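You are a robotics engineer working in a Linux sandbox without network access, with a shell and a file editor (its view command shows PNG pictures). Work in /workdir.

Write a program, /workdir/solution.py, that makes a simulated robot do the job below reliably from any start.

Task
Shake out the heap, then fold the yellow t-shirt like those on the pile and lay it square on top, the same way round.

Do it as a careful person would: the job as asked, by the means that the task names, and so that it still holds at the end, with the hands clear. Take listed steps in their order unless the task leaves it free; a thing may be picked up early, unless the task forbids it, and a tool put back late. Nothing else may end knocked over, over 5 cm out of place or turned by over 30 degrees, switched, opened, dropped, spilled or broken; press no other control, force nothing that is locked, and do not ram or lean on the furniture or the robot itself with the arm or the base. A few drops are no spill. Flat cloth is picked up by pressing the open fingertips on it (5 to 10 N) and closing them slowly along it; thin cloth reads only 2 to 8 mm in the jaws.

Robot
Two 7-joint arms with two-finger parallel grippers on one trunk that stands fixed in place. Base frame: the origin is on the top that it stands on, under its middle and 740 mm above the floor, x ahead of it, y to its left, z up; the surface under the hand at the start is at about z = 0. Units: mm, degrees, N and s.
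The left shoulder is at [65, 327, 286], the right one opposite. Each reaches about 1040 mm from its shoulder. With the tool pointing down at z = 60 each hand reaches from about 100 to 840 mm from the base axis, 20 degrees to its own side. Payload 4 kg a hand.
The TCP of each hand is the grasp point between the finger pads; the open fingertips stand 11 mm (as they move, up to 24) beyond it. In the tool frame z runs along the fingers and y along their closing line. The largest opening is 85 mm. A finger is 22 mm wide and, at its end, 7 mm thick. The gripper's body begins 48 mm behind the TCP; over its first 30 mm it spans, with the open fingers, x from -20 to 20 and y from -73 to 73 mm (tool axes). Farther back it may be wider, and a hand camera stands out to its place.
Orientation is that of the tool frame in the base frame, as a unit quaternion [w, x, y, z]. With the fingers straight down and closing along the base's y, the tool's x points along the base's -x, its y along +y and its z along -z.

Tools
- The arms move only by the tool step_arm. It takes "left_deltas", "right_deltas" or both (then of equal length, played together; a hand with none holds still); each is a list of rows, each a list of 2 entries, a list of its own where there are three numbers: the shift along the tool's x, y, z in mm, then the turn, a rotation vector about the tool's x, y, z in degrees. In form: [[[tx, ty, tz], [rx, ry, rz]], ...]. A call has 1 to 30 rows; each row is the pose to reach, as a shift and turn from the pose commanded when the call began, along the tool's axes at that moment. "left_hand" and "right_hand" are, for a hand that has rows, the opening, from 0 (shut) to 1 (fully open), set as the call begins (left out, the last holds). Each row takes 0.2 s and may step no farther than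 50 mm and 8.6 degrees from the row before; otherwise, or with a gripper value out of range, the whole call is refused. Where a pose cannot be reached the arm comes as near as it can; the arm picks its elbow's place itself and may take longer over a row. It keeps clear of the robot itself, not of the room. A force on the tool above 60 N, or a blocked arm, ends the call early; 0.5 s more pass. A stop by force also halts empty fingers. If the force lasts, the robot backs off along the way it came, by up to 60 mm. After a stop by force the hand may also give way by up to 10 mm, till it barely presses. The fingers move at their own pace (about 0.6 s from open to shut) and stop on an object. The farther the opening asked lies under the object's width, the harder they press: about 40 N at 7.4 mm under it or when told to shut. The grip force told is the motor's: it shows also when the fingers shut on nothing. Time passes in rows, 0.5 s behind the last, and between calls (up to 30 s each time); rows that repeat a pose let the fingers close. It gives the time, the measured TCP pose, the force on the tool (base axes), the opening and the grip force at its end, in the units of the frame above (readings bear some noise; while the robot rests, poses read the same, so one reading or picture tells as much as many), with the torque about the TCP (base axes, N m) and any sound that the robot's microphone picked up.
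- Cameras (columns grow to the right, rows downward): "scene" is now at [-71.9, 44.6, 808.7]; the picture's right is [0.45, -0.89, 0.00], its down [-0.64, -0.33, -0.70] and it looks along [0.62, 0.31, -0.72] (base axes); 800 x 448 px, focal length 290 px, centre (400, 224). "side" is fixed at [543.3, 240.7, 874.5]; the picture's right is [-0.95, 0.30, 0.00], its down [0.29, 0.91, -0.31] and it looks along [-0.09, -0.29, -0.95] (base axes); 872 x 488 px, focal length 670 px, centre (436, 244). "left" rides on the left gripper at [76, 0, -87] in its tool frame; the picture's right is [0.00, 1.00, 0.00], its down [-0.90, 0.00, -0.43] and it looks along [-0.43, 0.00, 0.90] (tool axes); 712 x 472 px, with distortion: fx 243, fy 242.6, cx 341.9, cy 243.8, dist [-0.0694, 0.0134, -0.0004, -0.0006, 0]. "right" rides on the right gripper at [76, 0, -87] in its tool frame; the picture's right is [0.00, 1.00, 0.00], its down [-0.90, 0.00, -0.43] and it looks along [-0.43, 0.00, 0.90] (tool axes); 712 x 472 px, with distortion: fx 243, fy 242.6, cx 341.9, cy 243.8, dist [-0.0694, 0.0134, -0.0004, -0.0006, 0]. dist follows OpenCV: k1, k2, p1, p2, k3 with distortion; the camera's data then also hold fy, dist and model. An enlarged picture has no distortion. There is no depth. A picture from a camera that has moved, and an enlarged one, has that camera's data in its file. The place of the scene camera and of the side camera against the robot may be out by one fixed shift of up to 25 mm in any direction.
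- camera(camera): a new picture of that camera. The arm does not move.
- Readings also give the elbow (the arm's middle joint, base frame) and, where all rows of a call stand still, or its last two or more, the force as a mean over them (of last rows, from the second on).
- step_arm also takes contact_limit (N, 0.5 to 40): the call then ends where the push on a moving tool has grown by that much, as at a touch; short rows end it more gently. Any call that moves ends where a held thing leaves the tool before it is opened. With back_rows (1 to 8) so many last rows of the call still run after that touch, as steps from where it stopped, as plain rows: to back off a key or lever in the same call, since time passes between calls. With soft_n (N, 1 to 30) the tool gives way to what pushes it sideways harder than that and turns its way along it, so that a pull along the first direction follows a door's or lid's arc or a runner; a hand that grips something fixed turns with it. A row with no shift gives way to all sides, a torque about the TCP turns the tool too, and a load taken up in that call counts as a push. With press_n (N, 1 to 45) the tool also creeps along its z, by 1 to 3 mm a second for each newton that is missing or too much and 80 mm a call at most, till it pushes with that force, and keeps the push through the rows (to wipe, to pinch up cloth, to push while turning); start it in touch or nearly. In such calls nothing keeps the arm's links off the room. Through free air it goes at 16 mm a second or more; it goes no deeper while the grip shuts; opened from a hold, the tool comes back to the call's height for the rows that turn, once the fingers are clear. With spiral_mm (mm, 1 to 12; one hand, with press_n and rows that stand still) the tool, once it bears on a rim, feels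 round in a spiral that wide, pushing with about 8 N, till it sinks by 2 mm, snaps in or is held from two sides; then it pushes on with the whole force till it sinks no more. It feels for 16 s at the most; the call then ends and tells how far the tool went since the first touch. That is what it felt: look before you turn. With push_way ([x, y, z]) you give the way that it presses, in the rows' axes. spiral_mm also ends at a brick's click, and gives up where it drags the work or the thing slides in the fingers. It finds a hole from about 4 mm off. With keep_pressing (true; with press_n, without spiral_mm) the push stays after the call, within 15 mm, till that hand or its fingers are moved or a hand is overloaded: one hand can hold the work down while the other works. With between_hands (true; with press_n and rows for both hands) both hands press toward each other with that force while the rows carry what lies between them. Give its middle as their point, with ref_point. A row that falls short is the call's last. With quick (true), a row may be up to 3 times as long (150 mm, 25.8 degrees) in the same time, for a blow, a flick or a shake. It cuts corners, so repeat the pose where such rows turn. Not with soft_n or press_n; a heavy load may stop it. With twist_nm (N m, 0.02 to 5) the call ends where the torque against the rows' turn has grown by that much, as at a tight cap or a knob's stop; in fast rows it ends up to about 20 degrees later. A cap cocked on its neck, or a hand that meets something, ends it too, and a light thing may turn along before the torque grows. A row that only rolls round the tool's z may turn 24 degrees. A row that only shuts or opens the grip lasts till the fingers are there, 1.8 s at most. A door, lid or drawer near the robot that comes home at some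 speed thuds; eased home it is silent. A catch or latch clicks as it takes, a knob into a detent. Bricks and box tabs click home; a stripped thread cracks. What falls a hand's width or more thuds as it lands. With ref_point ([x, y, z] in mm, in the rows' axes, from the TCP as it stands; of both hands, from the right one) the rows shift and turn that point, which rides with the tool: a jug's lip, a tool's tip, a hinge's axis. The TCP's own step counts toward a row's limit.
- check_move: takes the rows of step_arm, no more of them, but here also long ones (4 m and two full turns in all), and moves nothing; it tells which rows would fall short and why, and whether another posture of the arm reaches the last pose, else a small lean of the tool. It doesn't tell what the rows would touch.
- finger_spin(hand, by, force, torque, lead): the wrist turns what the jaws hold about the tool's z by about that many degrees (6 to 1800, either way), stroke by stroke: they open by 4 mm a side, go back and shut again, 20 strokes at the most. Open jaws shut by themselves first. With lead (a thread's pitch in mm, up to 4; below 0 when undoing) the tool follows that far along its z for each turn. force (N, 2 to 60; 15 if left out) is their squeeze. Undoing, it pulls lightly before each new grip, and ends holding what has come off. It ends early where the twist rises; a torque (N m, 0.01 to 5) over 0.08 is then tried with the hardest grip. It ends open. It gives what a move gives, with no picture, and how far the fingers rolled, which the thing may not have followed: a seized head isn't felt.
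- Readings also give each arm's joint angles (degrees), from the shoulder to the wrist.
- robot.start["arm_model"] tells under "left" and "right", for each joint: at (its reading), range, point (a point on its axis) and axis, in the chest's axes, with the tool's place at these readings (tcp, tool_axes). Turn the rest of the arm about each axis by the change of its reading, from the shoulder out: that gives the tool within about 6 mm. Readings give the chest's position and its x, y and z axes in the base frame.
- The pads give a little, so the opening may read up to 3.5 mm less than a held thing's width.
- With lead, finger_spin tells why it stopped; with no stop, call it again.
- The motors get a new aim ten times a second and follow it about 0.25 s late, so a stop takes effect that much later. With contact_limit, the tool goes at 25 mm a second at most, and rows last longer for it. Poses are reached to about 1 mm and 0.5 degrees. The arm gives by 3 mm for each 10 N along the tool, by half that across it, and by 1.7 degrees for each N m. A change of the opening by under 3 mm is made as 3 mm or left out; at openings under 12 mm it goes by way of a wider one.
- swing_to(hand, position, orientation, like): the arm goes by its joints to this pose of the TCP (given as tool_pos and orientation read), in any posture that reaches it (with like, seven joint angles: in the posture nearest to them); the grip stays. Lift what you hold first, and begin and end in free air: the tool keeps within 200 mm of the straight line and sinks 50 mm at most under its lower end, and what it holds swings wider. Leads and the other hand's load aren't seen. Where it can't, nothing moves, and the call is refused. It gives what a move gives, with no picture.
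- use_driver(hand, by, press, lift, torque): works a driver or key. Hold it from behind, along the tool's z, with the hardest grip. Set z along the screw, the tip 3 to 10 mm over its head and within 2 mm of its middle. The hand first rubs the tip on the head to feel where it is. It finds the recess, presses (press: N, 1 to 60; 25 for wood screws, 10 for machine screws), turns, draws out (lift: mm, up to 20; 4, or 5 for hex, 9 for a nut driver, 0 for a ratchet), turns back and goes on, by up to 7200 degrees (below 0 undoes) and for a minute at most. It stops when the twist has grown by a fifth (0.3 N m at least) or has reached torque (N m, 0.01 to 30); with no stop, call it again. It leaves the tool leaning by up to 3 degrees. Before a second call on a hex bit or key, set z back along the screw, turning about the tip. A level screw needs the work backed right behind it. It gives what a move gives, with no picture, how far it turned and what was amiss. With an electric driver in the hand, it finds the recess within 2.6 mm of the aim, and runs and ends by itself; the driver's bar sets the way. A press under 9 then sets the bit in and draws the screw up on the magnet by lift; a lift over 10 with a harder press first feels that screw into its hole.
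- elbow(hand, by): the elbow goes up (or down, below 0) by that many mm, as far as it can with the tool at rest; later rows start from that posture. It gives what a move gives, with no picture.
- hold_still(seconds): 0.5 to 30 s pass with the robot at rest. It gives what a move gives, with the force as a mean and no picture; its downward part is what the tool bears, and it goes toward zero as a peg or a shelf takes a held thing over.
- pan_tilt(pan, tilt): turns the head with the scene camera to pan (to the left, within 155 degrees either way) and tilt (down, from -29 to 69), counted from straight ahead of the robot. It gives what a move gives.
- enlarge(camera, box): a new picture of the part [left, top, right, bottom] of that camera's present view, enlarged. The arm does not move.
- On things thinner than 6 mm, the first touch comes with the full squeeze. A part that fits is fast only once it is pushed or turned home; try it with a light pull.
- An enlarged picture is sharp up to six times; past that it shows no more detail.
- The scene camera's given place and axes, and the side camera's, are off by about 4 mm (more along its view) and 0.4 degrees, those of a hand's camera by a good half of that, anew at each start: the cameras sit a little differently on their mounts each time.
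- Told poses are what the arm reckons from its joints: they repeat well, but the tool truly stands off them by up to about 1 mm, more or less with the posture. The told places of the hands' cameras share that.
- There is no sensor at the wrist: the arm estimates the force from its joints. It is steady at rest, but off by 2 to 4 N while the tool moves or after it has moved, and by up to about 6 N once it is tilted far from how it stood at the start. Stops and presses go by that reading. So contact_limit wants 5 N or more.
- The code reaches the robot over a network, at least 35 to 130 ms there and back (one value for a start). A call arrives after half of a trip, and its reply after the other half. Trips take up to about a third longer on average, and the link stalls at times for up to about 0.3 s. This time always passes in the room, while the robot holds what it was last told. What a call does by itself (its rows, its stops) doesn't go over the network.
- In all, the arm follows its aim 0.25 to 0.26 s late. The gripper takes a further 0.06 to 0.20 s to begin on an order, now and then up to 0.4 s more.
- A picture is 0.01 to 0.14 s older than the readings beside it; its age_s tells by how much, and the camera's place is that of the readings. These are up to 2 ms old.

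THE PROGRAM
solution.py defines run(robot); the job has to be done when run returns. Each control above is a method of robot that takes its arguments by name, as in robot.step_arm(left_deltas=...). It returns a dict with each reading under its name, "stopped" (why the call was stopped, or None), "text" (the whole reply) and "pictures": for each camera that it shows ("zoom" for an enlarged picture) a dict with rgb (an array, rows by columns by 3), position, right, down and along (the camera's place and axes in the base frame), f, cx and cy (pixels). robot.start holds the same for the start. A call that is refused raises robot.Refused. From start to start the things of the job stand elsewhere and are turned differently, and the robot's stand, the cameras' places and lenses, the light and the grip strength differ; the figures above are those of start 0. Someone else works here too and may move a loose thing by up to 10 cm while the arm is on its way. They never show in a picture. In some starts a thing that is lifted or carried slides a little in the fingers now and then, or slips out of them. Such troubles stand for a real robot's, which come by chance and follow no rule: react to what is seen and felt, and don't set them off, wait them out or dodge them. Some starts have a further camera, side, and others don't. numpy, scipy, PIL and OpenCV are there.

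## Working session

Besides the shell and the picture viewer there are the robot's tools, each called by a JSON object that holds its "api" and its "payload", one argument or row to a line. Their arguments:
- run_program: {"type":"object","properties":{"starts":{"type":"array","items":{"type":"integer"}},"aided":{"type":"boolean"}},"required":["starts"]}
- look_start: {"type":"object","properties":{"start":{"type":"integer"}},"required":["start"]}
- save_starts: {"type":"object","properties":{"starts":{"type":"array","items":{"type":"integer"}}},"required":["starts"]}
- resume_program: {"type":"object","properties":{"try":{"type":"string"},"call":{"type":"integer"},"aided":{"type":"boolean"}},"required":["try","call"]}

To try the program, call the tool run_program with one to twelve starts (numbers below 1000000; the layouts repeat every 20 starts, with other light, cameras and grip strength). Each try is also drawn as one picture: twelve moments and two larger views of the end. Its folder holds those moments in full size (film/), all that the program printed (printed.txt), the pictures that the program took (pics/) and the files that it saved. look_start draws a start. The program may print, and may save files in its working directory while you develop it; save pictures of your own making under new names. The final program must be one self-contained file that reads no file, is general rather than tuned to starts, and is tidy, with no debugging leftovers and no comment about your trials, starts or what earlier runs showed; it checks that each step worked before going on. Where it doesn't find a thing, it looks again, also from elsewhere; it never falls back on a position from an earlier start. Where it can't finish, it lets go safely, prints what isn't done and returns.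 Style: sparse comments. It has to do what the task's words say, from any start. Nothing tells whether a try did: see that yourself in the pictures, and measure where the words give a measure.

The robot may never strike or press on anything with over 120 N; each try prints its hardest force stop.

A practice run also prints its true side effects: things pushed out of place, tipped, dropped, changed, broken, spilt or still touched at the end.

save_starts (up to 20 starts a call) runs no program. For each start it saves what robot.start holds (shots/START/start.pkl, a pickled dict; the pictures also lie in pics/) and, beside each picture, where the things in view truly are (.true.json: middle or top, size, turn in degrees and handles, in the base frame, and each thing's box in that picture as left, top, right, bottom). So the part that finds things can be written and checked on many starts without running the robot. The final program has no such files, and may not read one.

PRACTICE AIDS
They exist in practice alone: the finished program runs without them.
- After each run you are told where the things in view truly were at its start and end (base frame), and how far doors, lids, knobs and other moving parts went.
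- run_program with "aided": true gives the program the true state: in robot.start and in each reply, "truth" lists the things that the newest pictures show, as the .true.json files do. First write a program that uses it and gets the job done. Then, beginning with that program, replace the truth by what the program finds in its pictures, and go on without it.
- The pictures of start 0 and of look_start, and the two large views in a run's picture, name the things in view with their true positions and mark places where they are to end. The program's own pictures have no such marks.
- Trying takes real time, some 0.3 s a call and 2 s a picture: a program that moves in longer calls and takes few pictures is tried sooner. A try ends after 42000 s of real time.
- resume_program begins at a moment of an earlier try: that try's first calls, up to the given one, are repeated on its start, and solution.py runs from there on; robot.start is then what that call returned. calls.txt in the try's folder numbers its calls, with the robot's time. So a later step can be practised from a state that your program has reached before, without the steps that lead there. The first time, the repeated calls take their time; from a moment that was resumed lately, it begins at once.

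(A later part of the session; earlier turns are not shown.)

```bash
cd /workdir; cat src/motion.py
```

```text
# ---------------------------------------------------------------- arms

LEFT, RIGHT = HANDS = ('left', 'right')
OTHER = {LEFT: RIGHT, RIGHT: LEFT}
TIP = 24.0  # the shut fingertips stand this far beyond the TCP
WRIST_PLAY = 158.0
# Balls round the camera, its counterpart and the jaws: their places from the fingertips in the tool's axes, and radii.
HAND = np.array([(76, 0, -111, 33), (60, 0, -165, 33), (-38, 0, -135, 22), (0, 52, -75, 22), (0, -52, -75, 22), (0, 0, -75, 30), (0, 0, -30, 22)])


def pose(xy, z, yaw, lean=(0, 0)):
    """Place of the shut fingertips, bearing of the camera's side, and the fingers' lean as a level vector in degrees."""
    return vec(xy[:2], z, yaw, lean)


def at_height(p, z):
    return pose(p, z, p[3], p[4:])


def pointing(lean):
    angle = norm(lean)[..., None]
    return np.concatenate([np.radians(lean) * np.sinc(angle / 180), -np.cos(np.radians(angle))], -1)


def orientation(p):
    return Rot.from_rotvec(vec(-across(p[4:]), 0), degrees=True) * Rot.from_euler('ZX', [p[3], 180], degrees=True)


class Arms:
    def __init__(self, robot):
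        self.robot, self.now = robot, robot.start
        self.shoulder, self.links, self.pose = {}, {}, {}
        for hand in HANDS:
            model = robot.start['arm_model'][hand]
            joints = np.array(model['point']) + robot.start['chest position']
            self.shoulder[hand] = vec(joints[0][:2], joints[1][2])
            ends = np.vstack([joints[[1, 3, 5]], vec(model['tcp']) + robot.start['chest position']])
            self.links[hand] = norm(np.diff(ends, axis=0)) + [0, 0, TIP]
            self.pose[hand] = self.read_pose(hand, 0)

    def turn(self, hand):
        return Rot.from_quat(np.roll(self.now[hand + '_orientation'], -1))

    def tip(self, hand):
        return vec(self.now[hand + '_tool_pos']) + self.turn(hand).apply(UP * TIP)

    def width(self, hand):
        return self.now[hand + '_grip_width']

    def force(self, hand):
        return vec(self.now[hand + '_ft_force'])

    def swivel(self, hand):
        return abs(self.now[hand + '_joint angles'][2])

    def read_pose(self, hand, near):
        fingers = self.turn(hand).apply(UP)
        lean = unit(fingers[:2]) * np.degrees(np.arccos(np.clip(-fingers[2], -1, 1)))
        level = Rot.from_rotvec(vec(across(lean), 0), degrees=True) * self.turn(hand)
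        return vec(self.tip(hand), near + wrap(bearing(level.apply([1, 0, 0])) - near), lean)

    def at(self, hand, xy=None, z=None, yaw=None):
        """The hand's present pose with these parts changed."""
        p = self.pose[hand]
        return pose(*[old if new is None else new for old, new in zip((p[:2], p[2], p[3]), (xy, z, yaw))], p[4:])

    def heading(self, hand, p):
        return bearing(vec(p)[:2] - self.shoulder[hand][:2])

    def plain(self, hand, xy, z):
        return pose(xy, z, self.heading(hand, xy))

    def bends(self, hand, p, lean):
        """Turn of the arm, then its shoulder, elbow and wrist angles, with the elbow uppermost."""
        upper, fore, tool = self.links[hand]
        fingers = pointing(lean)
        d = p[:3] - tool * fingers - self.shoulder[hand]
        r, z = norm(d[..., :2]), d[..., 2]
        elbow = np.arccos(np.clip((r * r + z * z - upper ** 2 - fore ** 2) / (2 * upper * fore), -1, 1))
        shoulder = np.arctan2(r, z) - np.arctan2(fore * np.sin(elbow), upper + fore * np.cos(elbow))
        outward = (d[..., :2] * fingers[..., :2]).sum(-1) / r
        wrist = np.arccos(np.clip(outward * np.sin(shoulder + elbow) + fingers[..., 2] * np.cos(shoulder + elbow), -1, 1))
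        return np.degrees([np.arctan2(d[..., 1], d[..., 0]), shoulder, elbow, wrist])

    def reaching_lean(self, hand, p, along=None, limit=100):
        """The lean nearest to the pose's own, changed along one bearing, with which the arm gets there."""
        heading = self.heading(hand, p)
        changes = np.arange(-limit, limit, .5)
        leans = p[4:] + changes[np.argsort(np.abs(changes)), None] * way(heading if along is None else along)
        turn, _, elbow, wrist = self.bends(hand, p, leans)
        good = (elbow > 28) & (elbow < 139) & (wrist < 106) & (np.abs(wrap(turn - heading)) < 60)
        return leans[good.argmax()] if good.any() else None

    def reachable(self, hand, p, along=None, limit=100):
        """The pose with its lean and yaw changed as far as the arm needs."""
        lean = self.reaching_lean(hand, p, along, limit)
        lean = p[4:] if lean is None else lean
        turn = self.bends(hand, p, lean)[0]
        return pose(p, p[2], np.clip(p[3], turn - WRIST_PLAY, turn + WRIST_PLAY), lean)

    def balls(self, hand, p):
        """Centres and radii of balls that cover the arm in this pose."""
        p = self.reachable(hand, p)
        (turn, slope, _, _), (upper, _, tool) = self.bends(hand, p, p[4:]), self.links[hand]
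        shoulder, fingers = self.shoulder[hand], pointing(p[4:])
        joints = [shoulder * [1, 1, 0], shoulder, shoulder + upper * vec(way(turn) * way(slope)[1], way(slope)[0]),
                  p[:3] - tool * fingers, p[:3] - 120 * fingers]
        arm = np.vstack([np.linspace(a, b, 9)[1:] for a, b in zip(joints, joints[1:])])
        return np.vstack([arm, p[:3] + orientation(p).apply(HAND[:, :3])]), vec([50] * 24, [45] * 8, HAND[:, 3])

    def gap(self, poses):
        """The room between the two arms; a hand without a pose stays where it is."""
        (a, ra), (b, rb) = (self.balls(h, poses.get(h, self.pose[h])) for h in HANDS)
        return (norm(a[:, None] - b) - ra[:, None] - rb).min()

    def least_gap(self, *ways):
        """The least room between the arms on the way from the first of these poses to the last."""
        at, least = {**self.pose, **ways[0]}, self.gap(ways[0])
        for goal in ways[1:]:
            n = int(max(np.abs(p - at[h]).max() for h, p in goal.items()) / 45) + 1
            for k in np.arange(1, n + 1) / n:
                least = min(least, self.gap({h: at[h] + (goal.get(h, at[h]) - at[h]) * k for h in HANDS}))
            at.update(goal)
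        return least

    def swing(self, hand, p):
        aim = self.reachable(hand, p)
        turn, shoulder, elbow, wrist = self.bends(hand, aim, aim[4:])
        sign = 1 if hand == LEFT else -1
        like = vec(-sign * turn, shoulder, 0, elbow, 0, wrist, sign * (turn - aim[3]))
        self.now = self.robot.swing_to(hand=hand, position=(p[:3] - orientation(aim).apply(UP * TIP)).tolist(),
                                       orientation=np.roll(orientation(aim).as_quat(), 1).tolist(), like=like.tolist())
        self.pose[hand] = p

    def raise_elbow(self, hand, play=22):
        """Takes the elbow back to the top if it has wandered; the tool stays at rest."""
        if play < self.swivel(hand) < 85 and abs(self.now[hand + '_joint angles'][1]) > 12:
            self.now = self.robot.elbow(hand=hand, by=150)

    def settle(self, hand, play):
        """Restores the usual posture, by a swing if need be; tells whether the arm has it."""
        self.raise_elbow(hand)
        try:
            if self.swivel(hand) > play:
                self.swing(hand, self.pose[hand])
        except self.robot.Refused:
            log('REFUSED')  #DEV
            return False
        return True

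    def aimed(self, hand):
        """The TCP's commanded place and turn: a pressing tool stands back from its aim."""
        fingers = self.turn(hand).apply(UP)
        push = -self.force(hand) @ fingers
        return vec(self.now[hand + '_tool_pos']) + fingers * .3 * push * (push > 5), self.turn(hand)

    def rows(self, ways, step, twist):
        """Cuts a list of {hand: pose} into rows of TCP places and turns, short enough for the tool and for every joint."""
        def state(hand, p):
            p = self.reachable(hand, p)
            angles, turn = self.bends(hand, p, p[4:]), orientation(p)
            return p[:3] - turn.apply(UP * TIP), turn, vec(angles, angles[0] - p[3])

        def length(a, b):
            return max(norm(b[0] - a[0]) / step, np.degrees((a[1].inv() * b[1]).magnitude()) / twist, np.abs(b[2] - a[2]).max() / 10.5, 1e-6)

        def between(a, b, k):
            return a[0] + k * (b[0] - a[0]), a[1] * Rot.from_rotvec(k * (a[1].inv() * b[1]).as_rotvec()), a[2] + k * (b[2] - a[2])

        at = {h: self.pose[h] for h in HANDS if any(h in w for w in ways)}
        rows = [{h: (*self.aimed(h), state(h, p)[2]) for h, p in at.items()}]
        for goal in ways:
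            goal = {**at, **goal}
            n = int(max(np.abs(goal[h] - at[h]).max() for h in at) / 12) + 1
            fine = [rows[-1]] + [{h: state(h, at[h] + (goal[h] - at[h]) * k) for h in at} for k in np.arange(1, n + 1) / n]
            cost = np.cumsum([0] + [max(length(a[h], b[h]) for h in at) for a, b in zip(fine, fine[1:])])
            for c in np.linspace(0, cost[-1], int(np.ceil(cost[-1])) + 1)[1:]:
                i = min(np.searchsorted(cost, c), n)
                rows.append({h: between(fine[i - 1][h], fine[i][h], (c - cost[i - 1]) / (cost[i] - cost[i - 1])) for h in at})
            at = goal
        return rows[1:], at

    def deltas(self, rows):
        call = {}
        for hand in rows[0]:
            origin, turn = self.aimed(hand)
            call[hand + '_deltas'] = [[turn.inv().apply(r[hand][0] - origin).tolist(),
                                       (turn.inv() * r[hand][1]).as_rotvec(degrees=True).tolist()] for r in rows]
        return call

    def move(self, *ways, step=46, grip=None, **options):
        """Runs through the poses, with the openings (mm) set first; tells whether the hands got to the last."""
        grip = grip or {}
        ways = [{**{h: self.pose[h] for h in grip}, **(ways[0] if ways else {})}, *ways[1:]]
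        if step > 48:
            options['quick'] = True
        rows, goal = self.rows(ways, step, 16 if step > 48 else 8)
        for first in range(0, len(rows), 30):
            part = rows[first:first + 30]
            self.now = self.robot.step_arm(**self.deltas(part), **{h + '_hand': w / 85 for h, w in grip.items()}, **options)
            if self.now['stopped'] or any(norm(self.aimed(h)[0] - part[-1][h][0]) > 8 for h in goal):
                break
        arrived = all(norm(self.tip(h) - goal[h][:3]) < 14 for h in goal)
        for hand, p in goal.items():
            self.pose[hand] = p if arrived else self.read_pose(hand, p[3])
        return arrived

    def viewpoint(self, hand, target, z=400, beside=None):
        """A pose from which the hand's camera looks down on the target, clear of the other hand's pose if that is given."""
        heading = self.heading(hand, target)
        for tilt in sorted(np.arange(-30, 66, 2.0), key=lambda t: abs(t - 12)):
            c, s = way(tilt)
            back = 76 * c - 111 * s + (z + 76 * s + 111 * c) * np.tan(np.radians(tilt - 12))
            p = pose(target[:2] - way(heading) * back, z, heading, way(heading) * tilt)
            if (p[:2] - self.shoulder[hand][:2]) @ way(heading) > 230 and self.reaching_lean(hand, p, limit=.5) is not None:
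                if beside is None or self.gap({hand: p, OTHER[hand]: beside}) > 50:
                    return p
        return self.plain(hand, self.shoulder[hand][:2] + way(heading) * 300, z)

    def picture(self, camera):
        pic = self.robot.camera(camera=camera)['pictures'][camera]
        if camera in HANDS:
            pic['other arm'] = self.balls(OTHER[camera], self.pose[OTHER[camera]])
        return pic
```

```bash
cd /workdir; cat src/room.py
```

```text
# ---------------------------------------------------------------- table and pile

class Frame:
    """Level axes, of either handedness."""

    def __init__(self, origin, x, y):
        self.origin, self.x, self.y, self.axes = origin, x, y, np.array([x, y])
        self.sense = np.sign(across(x) @ y)

    def __call__(self, x, y):
        return self.origin + x * self.x + y * self.y

    def place(self, xy):
        return self.origin + xy @ self.axes

    def local(self, xy):
        return (xy - self.origin) @ self.axes.T


class Pile:
    """A box whose frame has y toward the collar."""

    def __init__(self, x, y, heading, width, length, height):
        self.frame = Frame(vec(x, y), way(heading - 90), way(heading))
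        self.size, self.height = vec(width, length), height
        self.mark, self.sticking_out = None, 0.0

    def distance(self, xy):
        beyond = np.abs(self.frame.local(xy)) - self.size / 2
        return norm(np.maximum(beyond, 0)) + np.minimum(beyond.max(-1), 0)

    def sight_gap(self, eye, xy, z=0.0):
        """How far the lines from the eye to these places at height z pass beside the pile."""
        levels = (eye[2] - np.linspace(8, self.height, 4)) / (eye[2] - z)
        return np.min([self.distance(eye[:2] + (xy - eye[:2]) * k) for k in levels], 0)


def solid(mask, radius):
    return morph(ndi.binary_fill_holes(morph(mask, cv2.MORPH_CLOSE, radius)), cv2.MORPH_OPEN, 1)


def ink(rgb, cloth, res):
    """How strongly each cell of the cloth is printed on: darker and greyer than the cloth around it."""
    usual = cv2.medianBlur(rgb, 2 * int(22 / res) + 1).astype(np.float32) + 5
    rgb = rgb.astype(np.float32) + 5
    greyer = rgb[..., 2] / rgb[..., 0] - usual[..., 2] / usual[..., 0]
    darker = 1 - rgb[..., 0] / usual[..., 0]
    return morph(cloth, cv2.MORPH_ERODE, 9 / res) * np.clip(np.minimum(greyer - .03, darker) / .1, 0, 1)


def find_pile(pics, inside, old=None):
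    """The folded pile: the squarest yellow thing on the table, with the print at the end away from its collar."""
    grid = Grid((350, 0), 800, 4) if old is None else Grid(old.frame.origin, 280, 4)
    views = [look_down(pic, grid, 35) for pic in pics]
    shown = sum(seen * 1.0 for _, seen in views)
    cloth = sum((solid(yellow(rgb), 1) & seen) * 1.0 for rgb, seen in views) > .7 * shown
    depth = ndi.distance_transform_edt(solid(cloth & (inside(grid.xy) > 0), 1)) * grid.res
    cores, count = ndi.label(depth > 65)
    best = (.8, None)
    for core in range(1, count + 1):
        blob = (ndi.distance_transform_edt(cores != core) * grid.res < 90) & (depth > 0)
        box = cv2.minAreaRect(grid.xy[morph(blob, cv2.MORPH_OPEN, 4)].astype(np.float32))
        if min(box[1]) > 165:
            best = max(best, (blob.sum() * grid.res ** 2 / np.prod(np.add(box[1], grid.res)), box), key=lambda b: b[0])
    if best[1] is None:
        return None
    centre, (length, width), heading = best[1]
    return fit_pile(pics, Pile(*centre, heading, width, length, 40 if old is None else old.height))


def fit_pile(pics, guess):
    """Takes the height from the print's parallax, the box from its outline, and the way round from the print's place."""
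    grid = Grid(guess.frame.origin, 240, 2)
    rims, prints = [], []
    for pic in filter(on_hand, pics):
        eye = vec(pic['position'])
        rgb, seen = look_down(pic, grid, guess.height)
        cloth = solid(yellow(rgb), 2)
        rim = grid.xy[cloth & ~morph(cloth, cv2.MORPH_ERODE, 1) & morph(seen, cv2.MORPH_ERODE, 3)][::3]
        rims.append((eye, rim[np.abs(guess.sight_gap(eye, rim, guess.height)) < 25]))
        top = guess.distance(grid.xy) < -5
        if (cloth & seen)[top].mean() > .85:
            prints.append((eye, cv2.GaussianBlur(ink(rgb, cloth & seen & top, grid.res), (0, 0), 1.2)))
    if not prints or sum(len(rim) for _, rim in rims) < 100 or max(p.sum() for _, p in prints) < 5:
        return None

    def printed(z):
        cells = [grid.cell(eye[:2] + (grid.xy - eye[:2]) * (eye[2] - guess.height) / (eye[2] - z)) for eye, _ in prints]
        return sum(cv2.remap(p, c.astype(np.float32), None, cv2.INTER_LINEAR) for (_, p), c in zip(prints, cells))

    def misfit(p):
        return vec(*[Pile(*p, height).sight_gap(eye, rim, guess.height) for eye, rim in rims])

    height = guess.height if len(prints) < 2 else max(np.arange(16, 90, 2.0), key=lambda z: (printed(z) ** 2).sum())
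    start = vec(guess.frame.origin, bearing(guess.frame.y), guess.size)
    x, y, heading, width, length = box = optimize.least_squares(misfit, start, loss='cauchy', f_scale=5, max_nfev=25).x
    mark = grid.xy.reshape(-1, 2)[cv2.GaussianBlur(printed(height), (0, 0), 12).argmax()]
    quarter = int(np.round(wrap(bearing(vec(x, y) - mark) - heading) / 90))
    pile = Pile(x, y, heading + 90 * quarter, *((length, width) if quarter % 2 else (width, length)), height)
    pile.mark, pile.sticking_out = mark, np.percentile(misfit(box), 99)
    return pile


def short(value, wanted):
    return (np.maximum(wanted - value, 0) / 10) ** 2


def crossing(line):
    """What it costs to have the left hand this far from the right one."""
    return short(-abs(wrap(bearing(line) - 90)), -45 - norm(line) / 12) * 2


class Room:
    """The free table, as maps of what it costs to put cloth or a hand at each place."""

    def __init__(self, table, arms):
        self.normals, self.offsets = table
        self.arms, self.bases = arms, {h: arms.shoulder[h][:2] for h in HANDS}
        self.grid = Grid((300, 0), 1250, 5)
        self.pile, self.top, self.maps = None, 0.0, {}
        self.whim, self.chance = 0.0, np.random.default_rng(0)

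    def inside(self, xy):
        return (self.offsets - xy @ self.normals.T).min(-1)

    def put_pile(self, pile):
        self.pile, xy = pile, self.grid.xy
        edge, beside, mast = self.inside(xy), pile.distance(xy), norm(xy)
        out = {h: norm(xy - self.bases[h]) for h in HANDS}
        posts = np.minimum(mast - 10, np.minimum(*out.values())) - 48
        roomy = .004 * (short(edge, 90) + short(beside, 110))
        maps = {'lie': .07 * short(edge, 5) + .3 * short(edge, -110) + .25 * short(beside, 20) + .5 * short(posts, 0) + roomy,
                'flat': short(edge, 8) + short(beside, 22) + short(posts, 15) + roomy,
                'taut': short(beside, 22) + short(posts, 0)}
        for h in HANDS:
            aside = np.abs(bearing((xy - self.bases[h]).T).T)
            body = short(mast, 170) + short(out[OTHER[h]], 160) + short(out[h], 170) + 9 * short(-aside, -66)
            maps['high', h] = body + .03 * short(-out[h], -720)
            maps['low', h] = body + .05 * short(out[h], 260) + .05 * short(-out[h], -730) + .05 * short(beside, 35)
            maps['pinch', h] = (body + .08 * short(out[h], 270) + .08 * short(-out[h], -700) + short(-out[h], -820)
                                + short(edge, 30) + short(beside, 48) + roomy)
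        self.maps = {kind: values.astype(np.float32) for kind, values in maps.items()}

    def cost(self, kind, xy):
        column, row = np.clip(np.round(self.grid.cell(xy)).astype(int), 0, 2 * self.grid.n).T
        return self.maps[kind][row, column]

    def crowding(self, left, right):
        """What it costs to have the fingertips at these two points."""
        yaw = bearing(left - right)
        gap = self.arms.gap({LEFT: pose(left, left[2], wrap(yaw)), RIGHT: pose(right, right[2], wrap(yaw + 180))})
        return crossing((left - right)[:2]) + .6 * short(gap, 50)

    def place(self, spots, pairs, senses):
        """The cheapest frame and its cost, for a list of (map, point, weight) and pairs of places of the two hands in it."""
        n, options = self.grid.n, []
        for angle, sense in itertools.product(np.arange(0, 360, 5.0), senses):
            axes = np.array([-sense * across(way(angle)), way(angle)])
            if sum(crossing((left - right)[:2] @ axes) for left, right in pairs) > 30:
                continue
            total = self.whim * self.chance.random()
            for kind, point, weight in spots:
                column, row = n + np.round(point[:2] @ axes / self.grid.res).astype(int)
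                total = total + weight * self.maps[kind][row - 110:row + 111:2, column - 70:column + 91:2]
            row, column = np.unravel_index(total.argmin(), total.shape)
            options.append((total.min(), Frame(self.grid.place((n - 70 + 2 * column, n - 110 + 2 * row)), *axes)))
        best = np.inf, None
        for cost, frame in sorted(options, key=lambda option: option[0]):
            if cost < best[0]:
                cost += sum(self.crowding(*[vec(frame.place(p[:2]), p[2]) for p in pair]) for pair in pairs)
                best = min(best, (cost, frame), key=lambda option: option[0])
        return best

    def floor(self, xy):
        """The lowest safe height of the fingertips."""
        return np.interp(self.pile.distance(xy), [18, 30], [self.top + 14, -30])
```

```bash
cd /workdir; cat src/shirt.py
```

```text
# ---------------------------------------------------------------- the shirt

# The flat shirt: x from its middle line, y from the hem to the collar.
HALF = np.array([(176, 0), (178, 291), (222, 276), (275, 371), (150, 438), (66, 468), (52, 479)], float)
OUTLINE = np.vstack([HALF, (0, 467), HALF[::-1] * [-1, 1]])
BODY, MIDDLE = 176.0, 238.0  # half the width, and where it is folded in half
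PRINT, NECK = vec(0, 300), vec(0, 470)
HEM, SLEEVE, ARM, SHOULDER = vec(155, 21), vec(245, 361), vec(200, 387), vec(135, 421)
# Where the shirt can be held, and how poor a hold that is.
HOLDS = (ARM, 0), (HEM, 1), (SLEEVE, 2), (vec(155, 75), 5), (SHOULDER, 6)
WAIST = np.array([(140, MIDDLE + 3), (-140, MIDDLE + 3)])
OPENING = 38.0  # of the jaws, for a pinch
PLEAT = OPENING / 2  # cloth that a pinch takes up on either side
SIDE_CREASE = 112.0  # from the shirt's middle line
SHEET = Grid((0, MIDDLE), 440, 3)

Hold = collections.namedtuple('Hold', 'point place inward flat flaw hand', defaults=[True, 0, None])


class Lost(Exception):
    pass


class Shape:
    """An outline that can be matched to the cloth's rim."""

    def __init__(self, polygon):
        inside = SHEET.fill(polygon)
        self.field = SHEET.res * (ndi.distance_transform_edt(~inside) - ndi.distance_transform_edt(inside))
        self.field -= np.sign(self.field) * SHEET.res / 2
        self.edge = SHEET.xy[inside & (self.field > -2)]
        self.core = SHEET.xy[::3, ::3][self.field[::3, ::3] < -12]

    def outside(self, xy):
        return ndi.map_coordinates(self.field, SHEET.cell(np.atleast_2d(xy)).T[::-1], order=1, mode='nearest')

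    def match(self, rim, flaps, hinge):
        """Moves two flaps, joined loosely at the hinge's points, until their common outline runs along the rim."""
        pivot = rim.mean(0)

        def moved(p):
            turns = [np.array([way(a), way(a + 90)]) for a in p[4:]]
            return [Frame((f.origin - pivot) @ turn + pivot + shift, *f.axes @ turn) for f, turn, shift in zip(flaps, turns, (p[:2], p[2:4]))]

        def misfit(p):
            a, b = moved(p)
            return vec(np.minimum(self.outside(a.local(rim)), self.outside(b.local(rim))), *[*(a.place(hinge) - b.place(hinge)) / 3] * 12)

        best = np.full(6, .1)
        for scale in (15, 5):
            best = optimize.least_squares(misfit, best, loss='cauchy', f_scale=scale, x_scale=10, max_nfev=30).x
        return moved(best)


FLAT = Shape(OUTLINE)


class Sight:
    """The hands' pictures merged into one view of the cloth from above, at height z."""

    def __init__(self, pics, room, centre, z, half=440):
        self.grid = grid = Grid(centre, half, 2.5)
        slant, cloth, self.ink, self.rough = np.full(grid.xy.shape[:2], np.inf), False, 0, 0
        for pic in pics:
            eye = vec(pic['position'])
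            rgb, seen = look_down(pic, grid, z)
            angle = norm(grid.xy - eye[:2]) / eye[2]
            take = seen & (angle < slant) & (room.pile.sight_gap(eye, grid.xy, z) > 12)
            found = solid(yellow(rgb), 1)
            slant, cloth = np.where(take, angle, slant), np.where(take, found, cloth)
            self.ink = np.where(take, ink(rgb, found, grid.res), self.ink)
            shade = np.log(rgb[..., 0].astype(np.float32) + 5)
            self.rough = np.where(take, cv2.GaussianBlur(shade, (0, 0), 4) - cv2.GaussianBlur(shade, (0, 0), 1), self.rough)
        self.known = np.isfinite(slant) & (room.inside(grid.xy) > 0)
        parts, _ = ndi.label(morph(cloth & self.known, cv2.MORPH_OPEN, 2))
        areas = np.bincount(parts.ravel()) * grid.res ** 2
        areas[0] = 0
        self.cloth = cloth & self.known & morph(areas[parts] > max(1200, areas.max() / 8), cv2.MORPH_DILATE, 4)
        self.bare = self.known & ~self.cloth
        rim = self.cloth & morph(self.bare, cv2.MORPH_DILATE, 1)
        self.points, self.rim = grid.xy[self.cloth], grid.xy[rim]
        self.from_rim = ndi.distance_transform_edt(~rim) * grid.res

    def read(self, image, xy):
        column, row = np.moveaxis(self.grid.cell(xy), -1, 0)
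        return ndi.map_coordinates(image.astype(np.float32), np.atleast_1d(row, column), order=0)

    def traced(self, line, slack=9):
        """The share of these places that the cloth's rim runs along."""
        return np.mean((self.read(self.from_rim, line) < slack) & (self.read(self.known, line) > 0))

    def crossed(self, line, slack=14):
        """The share of these places that are in view but far from the cloth's rim."""
        return np.mean((self.read(self.from_rim, line) > slack) & (self.read(self.known, line) > 0))

    def end(self, tip):
        """Where to pinch an end of the cloth, the direction inward, and how blunt or hidden that end is."""
        near = self.points[norm(self.points - tip) < 45]
        inward = unit(near.mean(0) - tip)
        hidden = 1 - self.read(self.bare, tip - inward * 10)[0]
        return tip + inward * 20, inward, len(near) * self.grid.res ** 2 / 300 + 30 * hidden

    def print_near(self, xy):
        """The middle of the print, if it shows near this place."""
        weights = self.ink[self.cloth] * (norm(self.points - xy) < 110)
        log('   ink', round(weights.sum() * 6.25))  #DEV
        return weights @ self.points / weights.sum() if weights.sum() * self.grid.res ** 2 > 200 else None


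def hanging(left, right):
    """The shirt's frame as it hangs from these two points: y toward the left hand, x down its longer flap."""
    middle, line = (left + right) / 2, unit(left - right)
    depths = (OUTLINE - middle) @ across(line)
    return Frame(middle, across(line) * (1 if depths.max() > -depths.min() - 4 * np.sign(across(line)[1]) else -1), line)


def single(hung, point, from_crease=45, from_flap=15):
    """Whether this point lies clear of the crease and of the other flap."""
    x, y = hung.local(point)
    return abs(x) > from_crease and FLAT.outside(hung(-x, y))[0] > from_flap


class Shirt:
    """Explains a sight as the shirt, doubled over between two grips. Its frame places the flap that trails farther."""

    def __init__(self, sight, lay, span, meant=None):
        self.sight, self.lay = sight, lay
        raster = Grid((220, 0), 390, 6)
        places = lay.place(raster.xy)
        cloth = sight.read(sight.cloth, places) > 0
        weight = sight.read(sight.known, places) * np.clip((raster.xy[..., 0] + 30) / 110, .2, 1)

        def overlap(grips, shift):
            moved, flaps = Frame(shift[:2], way(shift[2]), way(shift[2] + 90)), hanging(*grips).local(OUTLINE)
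            model = raster.fill(moved.place(flaps)) | raster.fill(moved.place(flaps * [-1, 1]))
            model &= raster.xy[..., 0] > min(shift[0], -10) - 10
            return weight[model & cloth].sum() / (weight[model | cloth].sum() + 1)

        def refine(grips):
            shift, best = start, overlap(grips, start)
            for step in (16, 16, 16, 8, 8, 4):
                for change in np.vstack([np.eye(3), -np.eye(3)]) * [step, step, step / 4]:
                    score = overlap(grips, shift + change)
                    if score > best:
                        shift, best = shift + change, score
            return best, grips, shift

        ring = cv2.findContours((FLAT.field < -18).astype(np.uint8), cv2.RETR_EXTERNAL, cv2.CHAIN_APPROX_NONE)[0][0]
        ring, start = SHEET.place(ring[::8, 0]), vec(-20, 0, 0)
        pairs = [(a, b) for a in ring[ring[:, 0] >= 0] for b in ring if abs(norm(a - b) - np.clip(span, 150, 520)) < 50]
        pairs = sorted(pairs, key=lambda grips: -overlap(grips, start))[:16] + ([meant] if meant else [])
        self.fit, self.grips, shift = max(map(refine, pairs), key=lambda r: r[0] + .05 * (r[1] is meant))
        self.hung, moved = hanging(*self.grips), Frame(shift[:2], way(shift[2]), way(shift[2] + 90))
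        flaps = [lay.place(moved.place(self.hung.local(np.eye(3)[:, 1:]) * [side, 1])) for side in (1, -1)]
        self.flaps = [Frame(origin, x - origin, y - origin) for origin, x, y in flaps]
        rim = sight.rim[lay.local(sight.rim)[:, 0] > 40][::3]
        if len(rim) > 30:
            self.flaps = FLAT.match(rim, self.flaps, np.array(self.grips))
        self.frame = self.flaps[0]

    def trails(self, point):
        return self.hung.local(point)[0] > 0

    def flap(self, point):
        return self.flaps[0 if self.trails(point) else 1]

    def edge_near(self, point, radius=50):
        return self.flap(point).place(FLAT.edge[norm(FLAT.edge - point) < radius])

    def neckline(self):
        """How clearly the deep neckline of the shirt's front shows."""
        sight, frame = self.sight, self.flap(NECK)
        seams = ndi.maximum_filter(np.clip(sight.rough, 0, .02), 3) * morph(sight.cloth, cv2.MORPH_ERODE, 2)
        seams = seams - np.median(seams[sight.cloth])
        arc, shifts = way(np.linspace(198, 342, 30)).T, Grid(NECK, 45, 3).xy.reshape(-1, 1, 2)
        arcs = [(arc * size) @ [way(turn), way(turn + 90)] for size in ((62, 64), (70, 62), (78, 60)) for turn in (-12, 0, 12)]
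        return max(sight.read(seams, frame.place(shifts + arc)).reshape(-1, 6, 5).mean(2).min(1).max() for arc in arcs)

    def face_up(self, expected=None):
        """Whether the longer flap lies face up."""
        log('   neck', round(self.neckline() * 1000, 1))  #DEV
        if self.sight.print_near(self.flap(PRINT).place(PRINT)) is not None:
            return self.trails(PRINT)
        if self.neckline() > .013:
            return self.trails(NECK)
        if single(self.hung, PRINT) and self.sight.read(self.sight.cloth, self.flap(PRINT).place(PRINT))[0]:
            return not self.trails(PRINT)
        return not self.trails(NECK) if expected is None else expected

    def holds(self, held):
        """Where the shirt can be taken: parts that lie flat and clear, and the two ends that it was laid by."""
        found = []
        for point, flaw in [(p * [side, 1], flaw) for p, flaw in HOLDS for side in (1, -1)]:
            edge, flap = self.edge_near(point), self.flap(point)
            if single(self.hung, point) and self.sight.traced(edge) > .45 + self.sight.crossed(edge):
                found.append(Hold(point, flap.place(point), unit((vec(0, MIDDLE) - point) @ flap.axes), True, flaw + 3 * (not self.trails(point))))
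        points = self.sight.points[self.lay.local(self.sight.points)[:, 0] < 70]
        for hand, grip, sign in zip(HANDS, self.grips, (1, -1)):
            corner = min(HEM, SLEEVE, key=lambda corner: norm(corner - np.abs(grip))) * [np.sign(grip[0]), 1]
            if hand in held:
                found.append(Hold(grip, held[hand], None, False, norm(corner - grip) / 30, hand))
            elif norm(corner - grip) < 70 and len(points):
                spot, inward, blunt = self.sight.end(points[np.argmax(points @ (sign * self.lay.y - .3 * self.lay.x))])
                if blunt < 10:
                    found.append(Hold(corner, spot, inward, False, 7))
        return found

    def waist_lies_clear(self):
        sight, core = self.sight, FLAT.core[self.hung.local(FLAT.core)[:, 0] > 45]
        bare = sight.read(sight.bare, self.frame.place(core))
        waist = (np.abs(core[:, 1] - MIDDLE + 40) < 90) & (np.abs(core[:, 0]) < BODY - 15)
        seams = [self.frame.place(np.linspace((side * BODY, 70), (side * BODY, MIDDLE), 50)) for side in (1, -1)]
        ends = max(sight.traced(self.frame.place(FLAT.edge[norm(FLAT.edge - (0, y)) < 150])) for y in (0, 2 * MIDDLE))
        free = all(self.trails(w) and single(self.hung, w, 10, -10) for w in WAIST)
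        log('   waist', free, np.round([bare.mean(), bare[waist].mean(), *map(sight.traced, seams), *map(sight.crossed, seams), ends], 2).tolist())  #DEV
        return (free and self.fit > .85 and bare.mean() < .14 and bare[waist].mean() < .04 and ends > .25
                and max(map(sight.traced, seams)) > .5)


class Halved:
    """The shirt as it lies folded in half: its frame has y from the crease, through the print, to the collar."""

    def __init__(self, sight, lay):
        self.sight, self.frame = sight, None
        x, y = lay.local(sight.rim).T
        x, y = (c[(np.abs(x + PLEAT) < 60) & (np.abs(y) < 125)] for c in (x, y))
        self.mark = sight.print_near(lay(PRINT[1] - MIDDLE - PLEAT, 0))
        if self.mark is not None and len(x) > 40:
            slope, offset = stats.siegelslopes(x, y)
            up = unit(lay.x - slope * lay.y)
            self.frame = Frame(self.mark - up * ((self.mark - lay(offset, 0)) @ up), -across(up), up)
            local = self.frame.local(sight.points)
            self.length = np.percentile(local[np.abs(local[:, 0]) < SIDE_CREASE, 1], 99.7)

    def edge(self, y, half):
        return self.frame.place(np.linspace((-half, y), (half, y), 60))

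    def neat(self):
        sight, frame = self.sight, self.frame
        if frame is None:
            return False
        x, y = frame.local(sight.points).T
        sides = frame.place(np.array([(side * (SIDE_CREASE + 22), y) for side in (1, -1) for y in range(15, 200, 10)]))
        plain = (np.abs(x) < SIDE_CREASE - 8) & (y > 12) & (y < 200) & (np.hypot(x, y - MIDDLE) > 82) & ((np.abs(x) > 70) | (y > 128))
        wrinkled, narrow = np.mean(sight.rough[sight.cloth][plain] > .03), sight.read(sight.bare, sides).mean()
        crease, hem = sight.crossed(self.edge(0, SIDE_CREASE + 15), 9), sight.crossed(self.edge(self.length - 10, SIDE_CREASE), 16)
        log('   halved', frame.origin, round(bearing(frame.y)), 'length', round(self.length), 'mark', frame.local(self.mark)[1].round(), np.round([narrow, crease, hem, wrinkled, np.percentile(sight.rough[sight.cloth][plain], 98)], 3).tolist())  #DEV
        return (abs(self.length - MIDDLE - 4) < 17 and abs(frame.local(self.mark)[1] + MIDDLE - PRINT[1]) < 13
                and narrow < .1 and crease < .2 and hem < .4 and wrinkled < .05)
```

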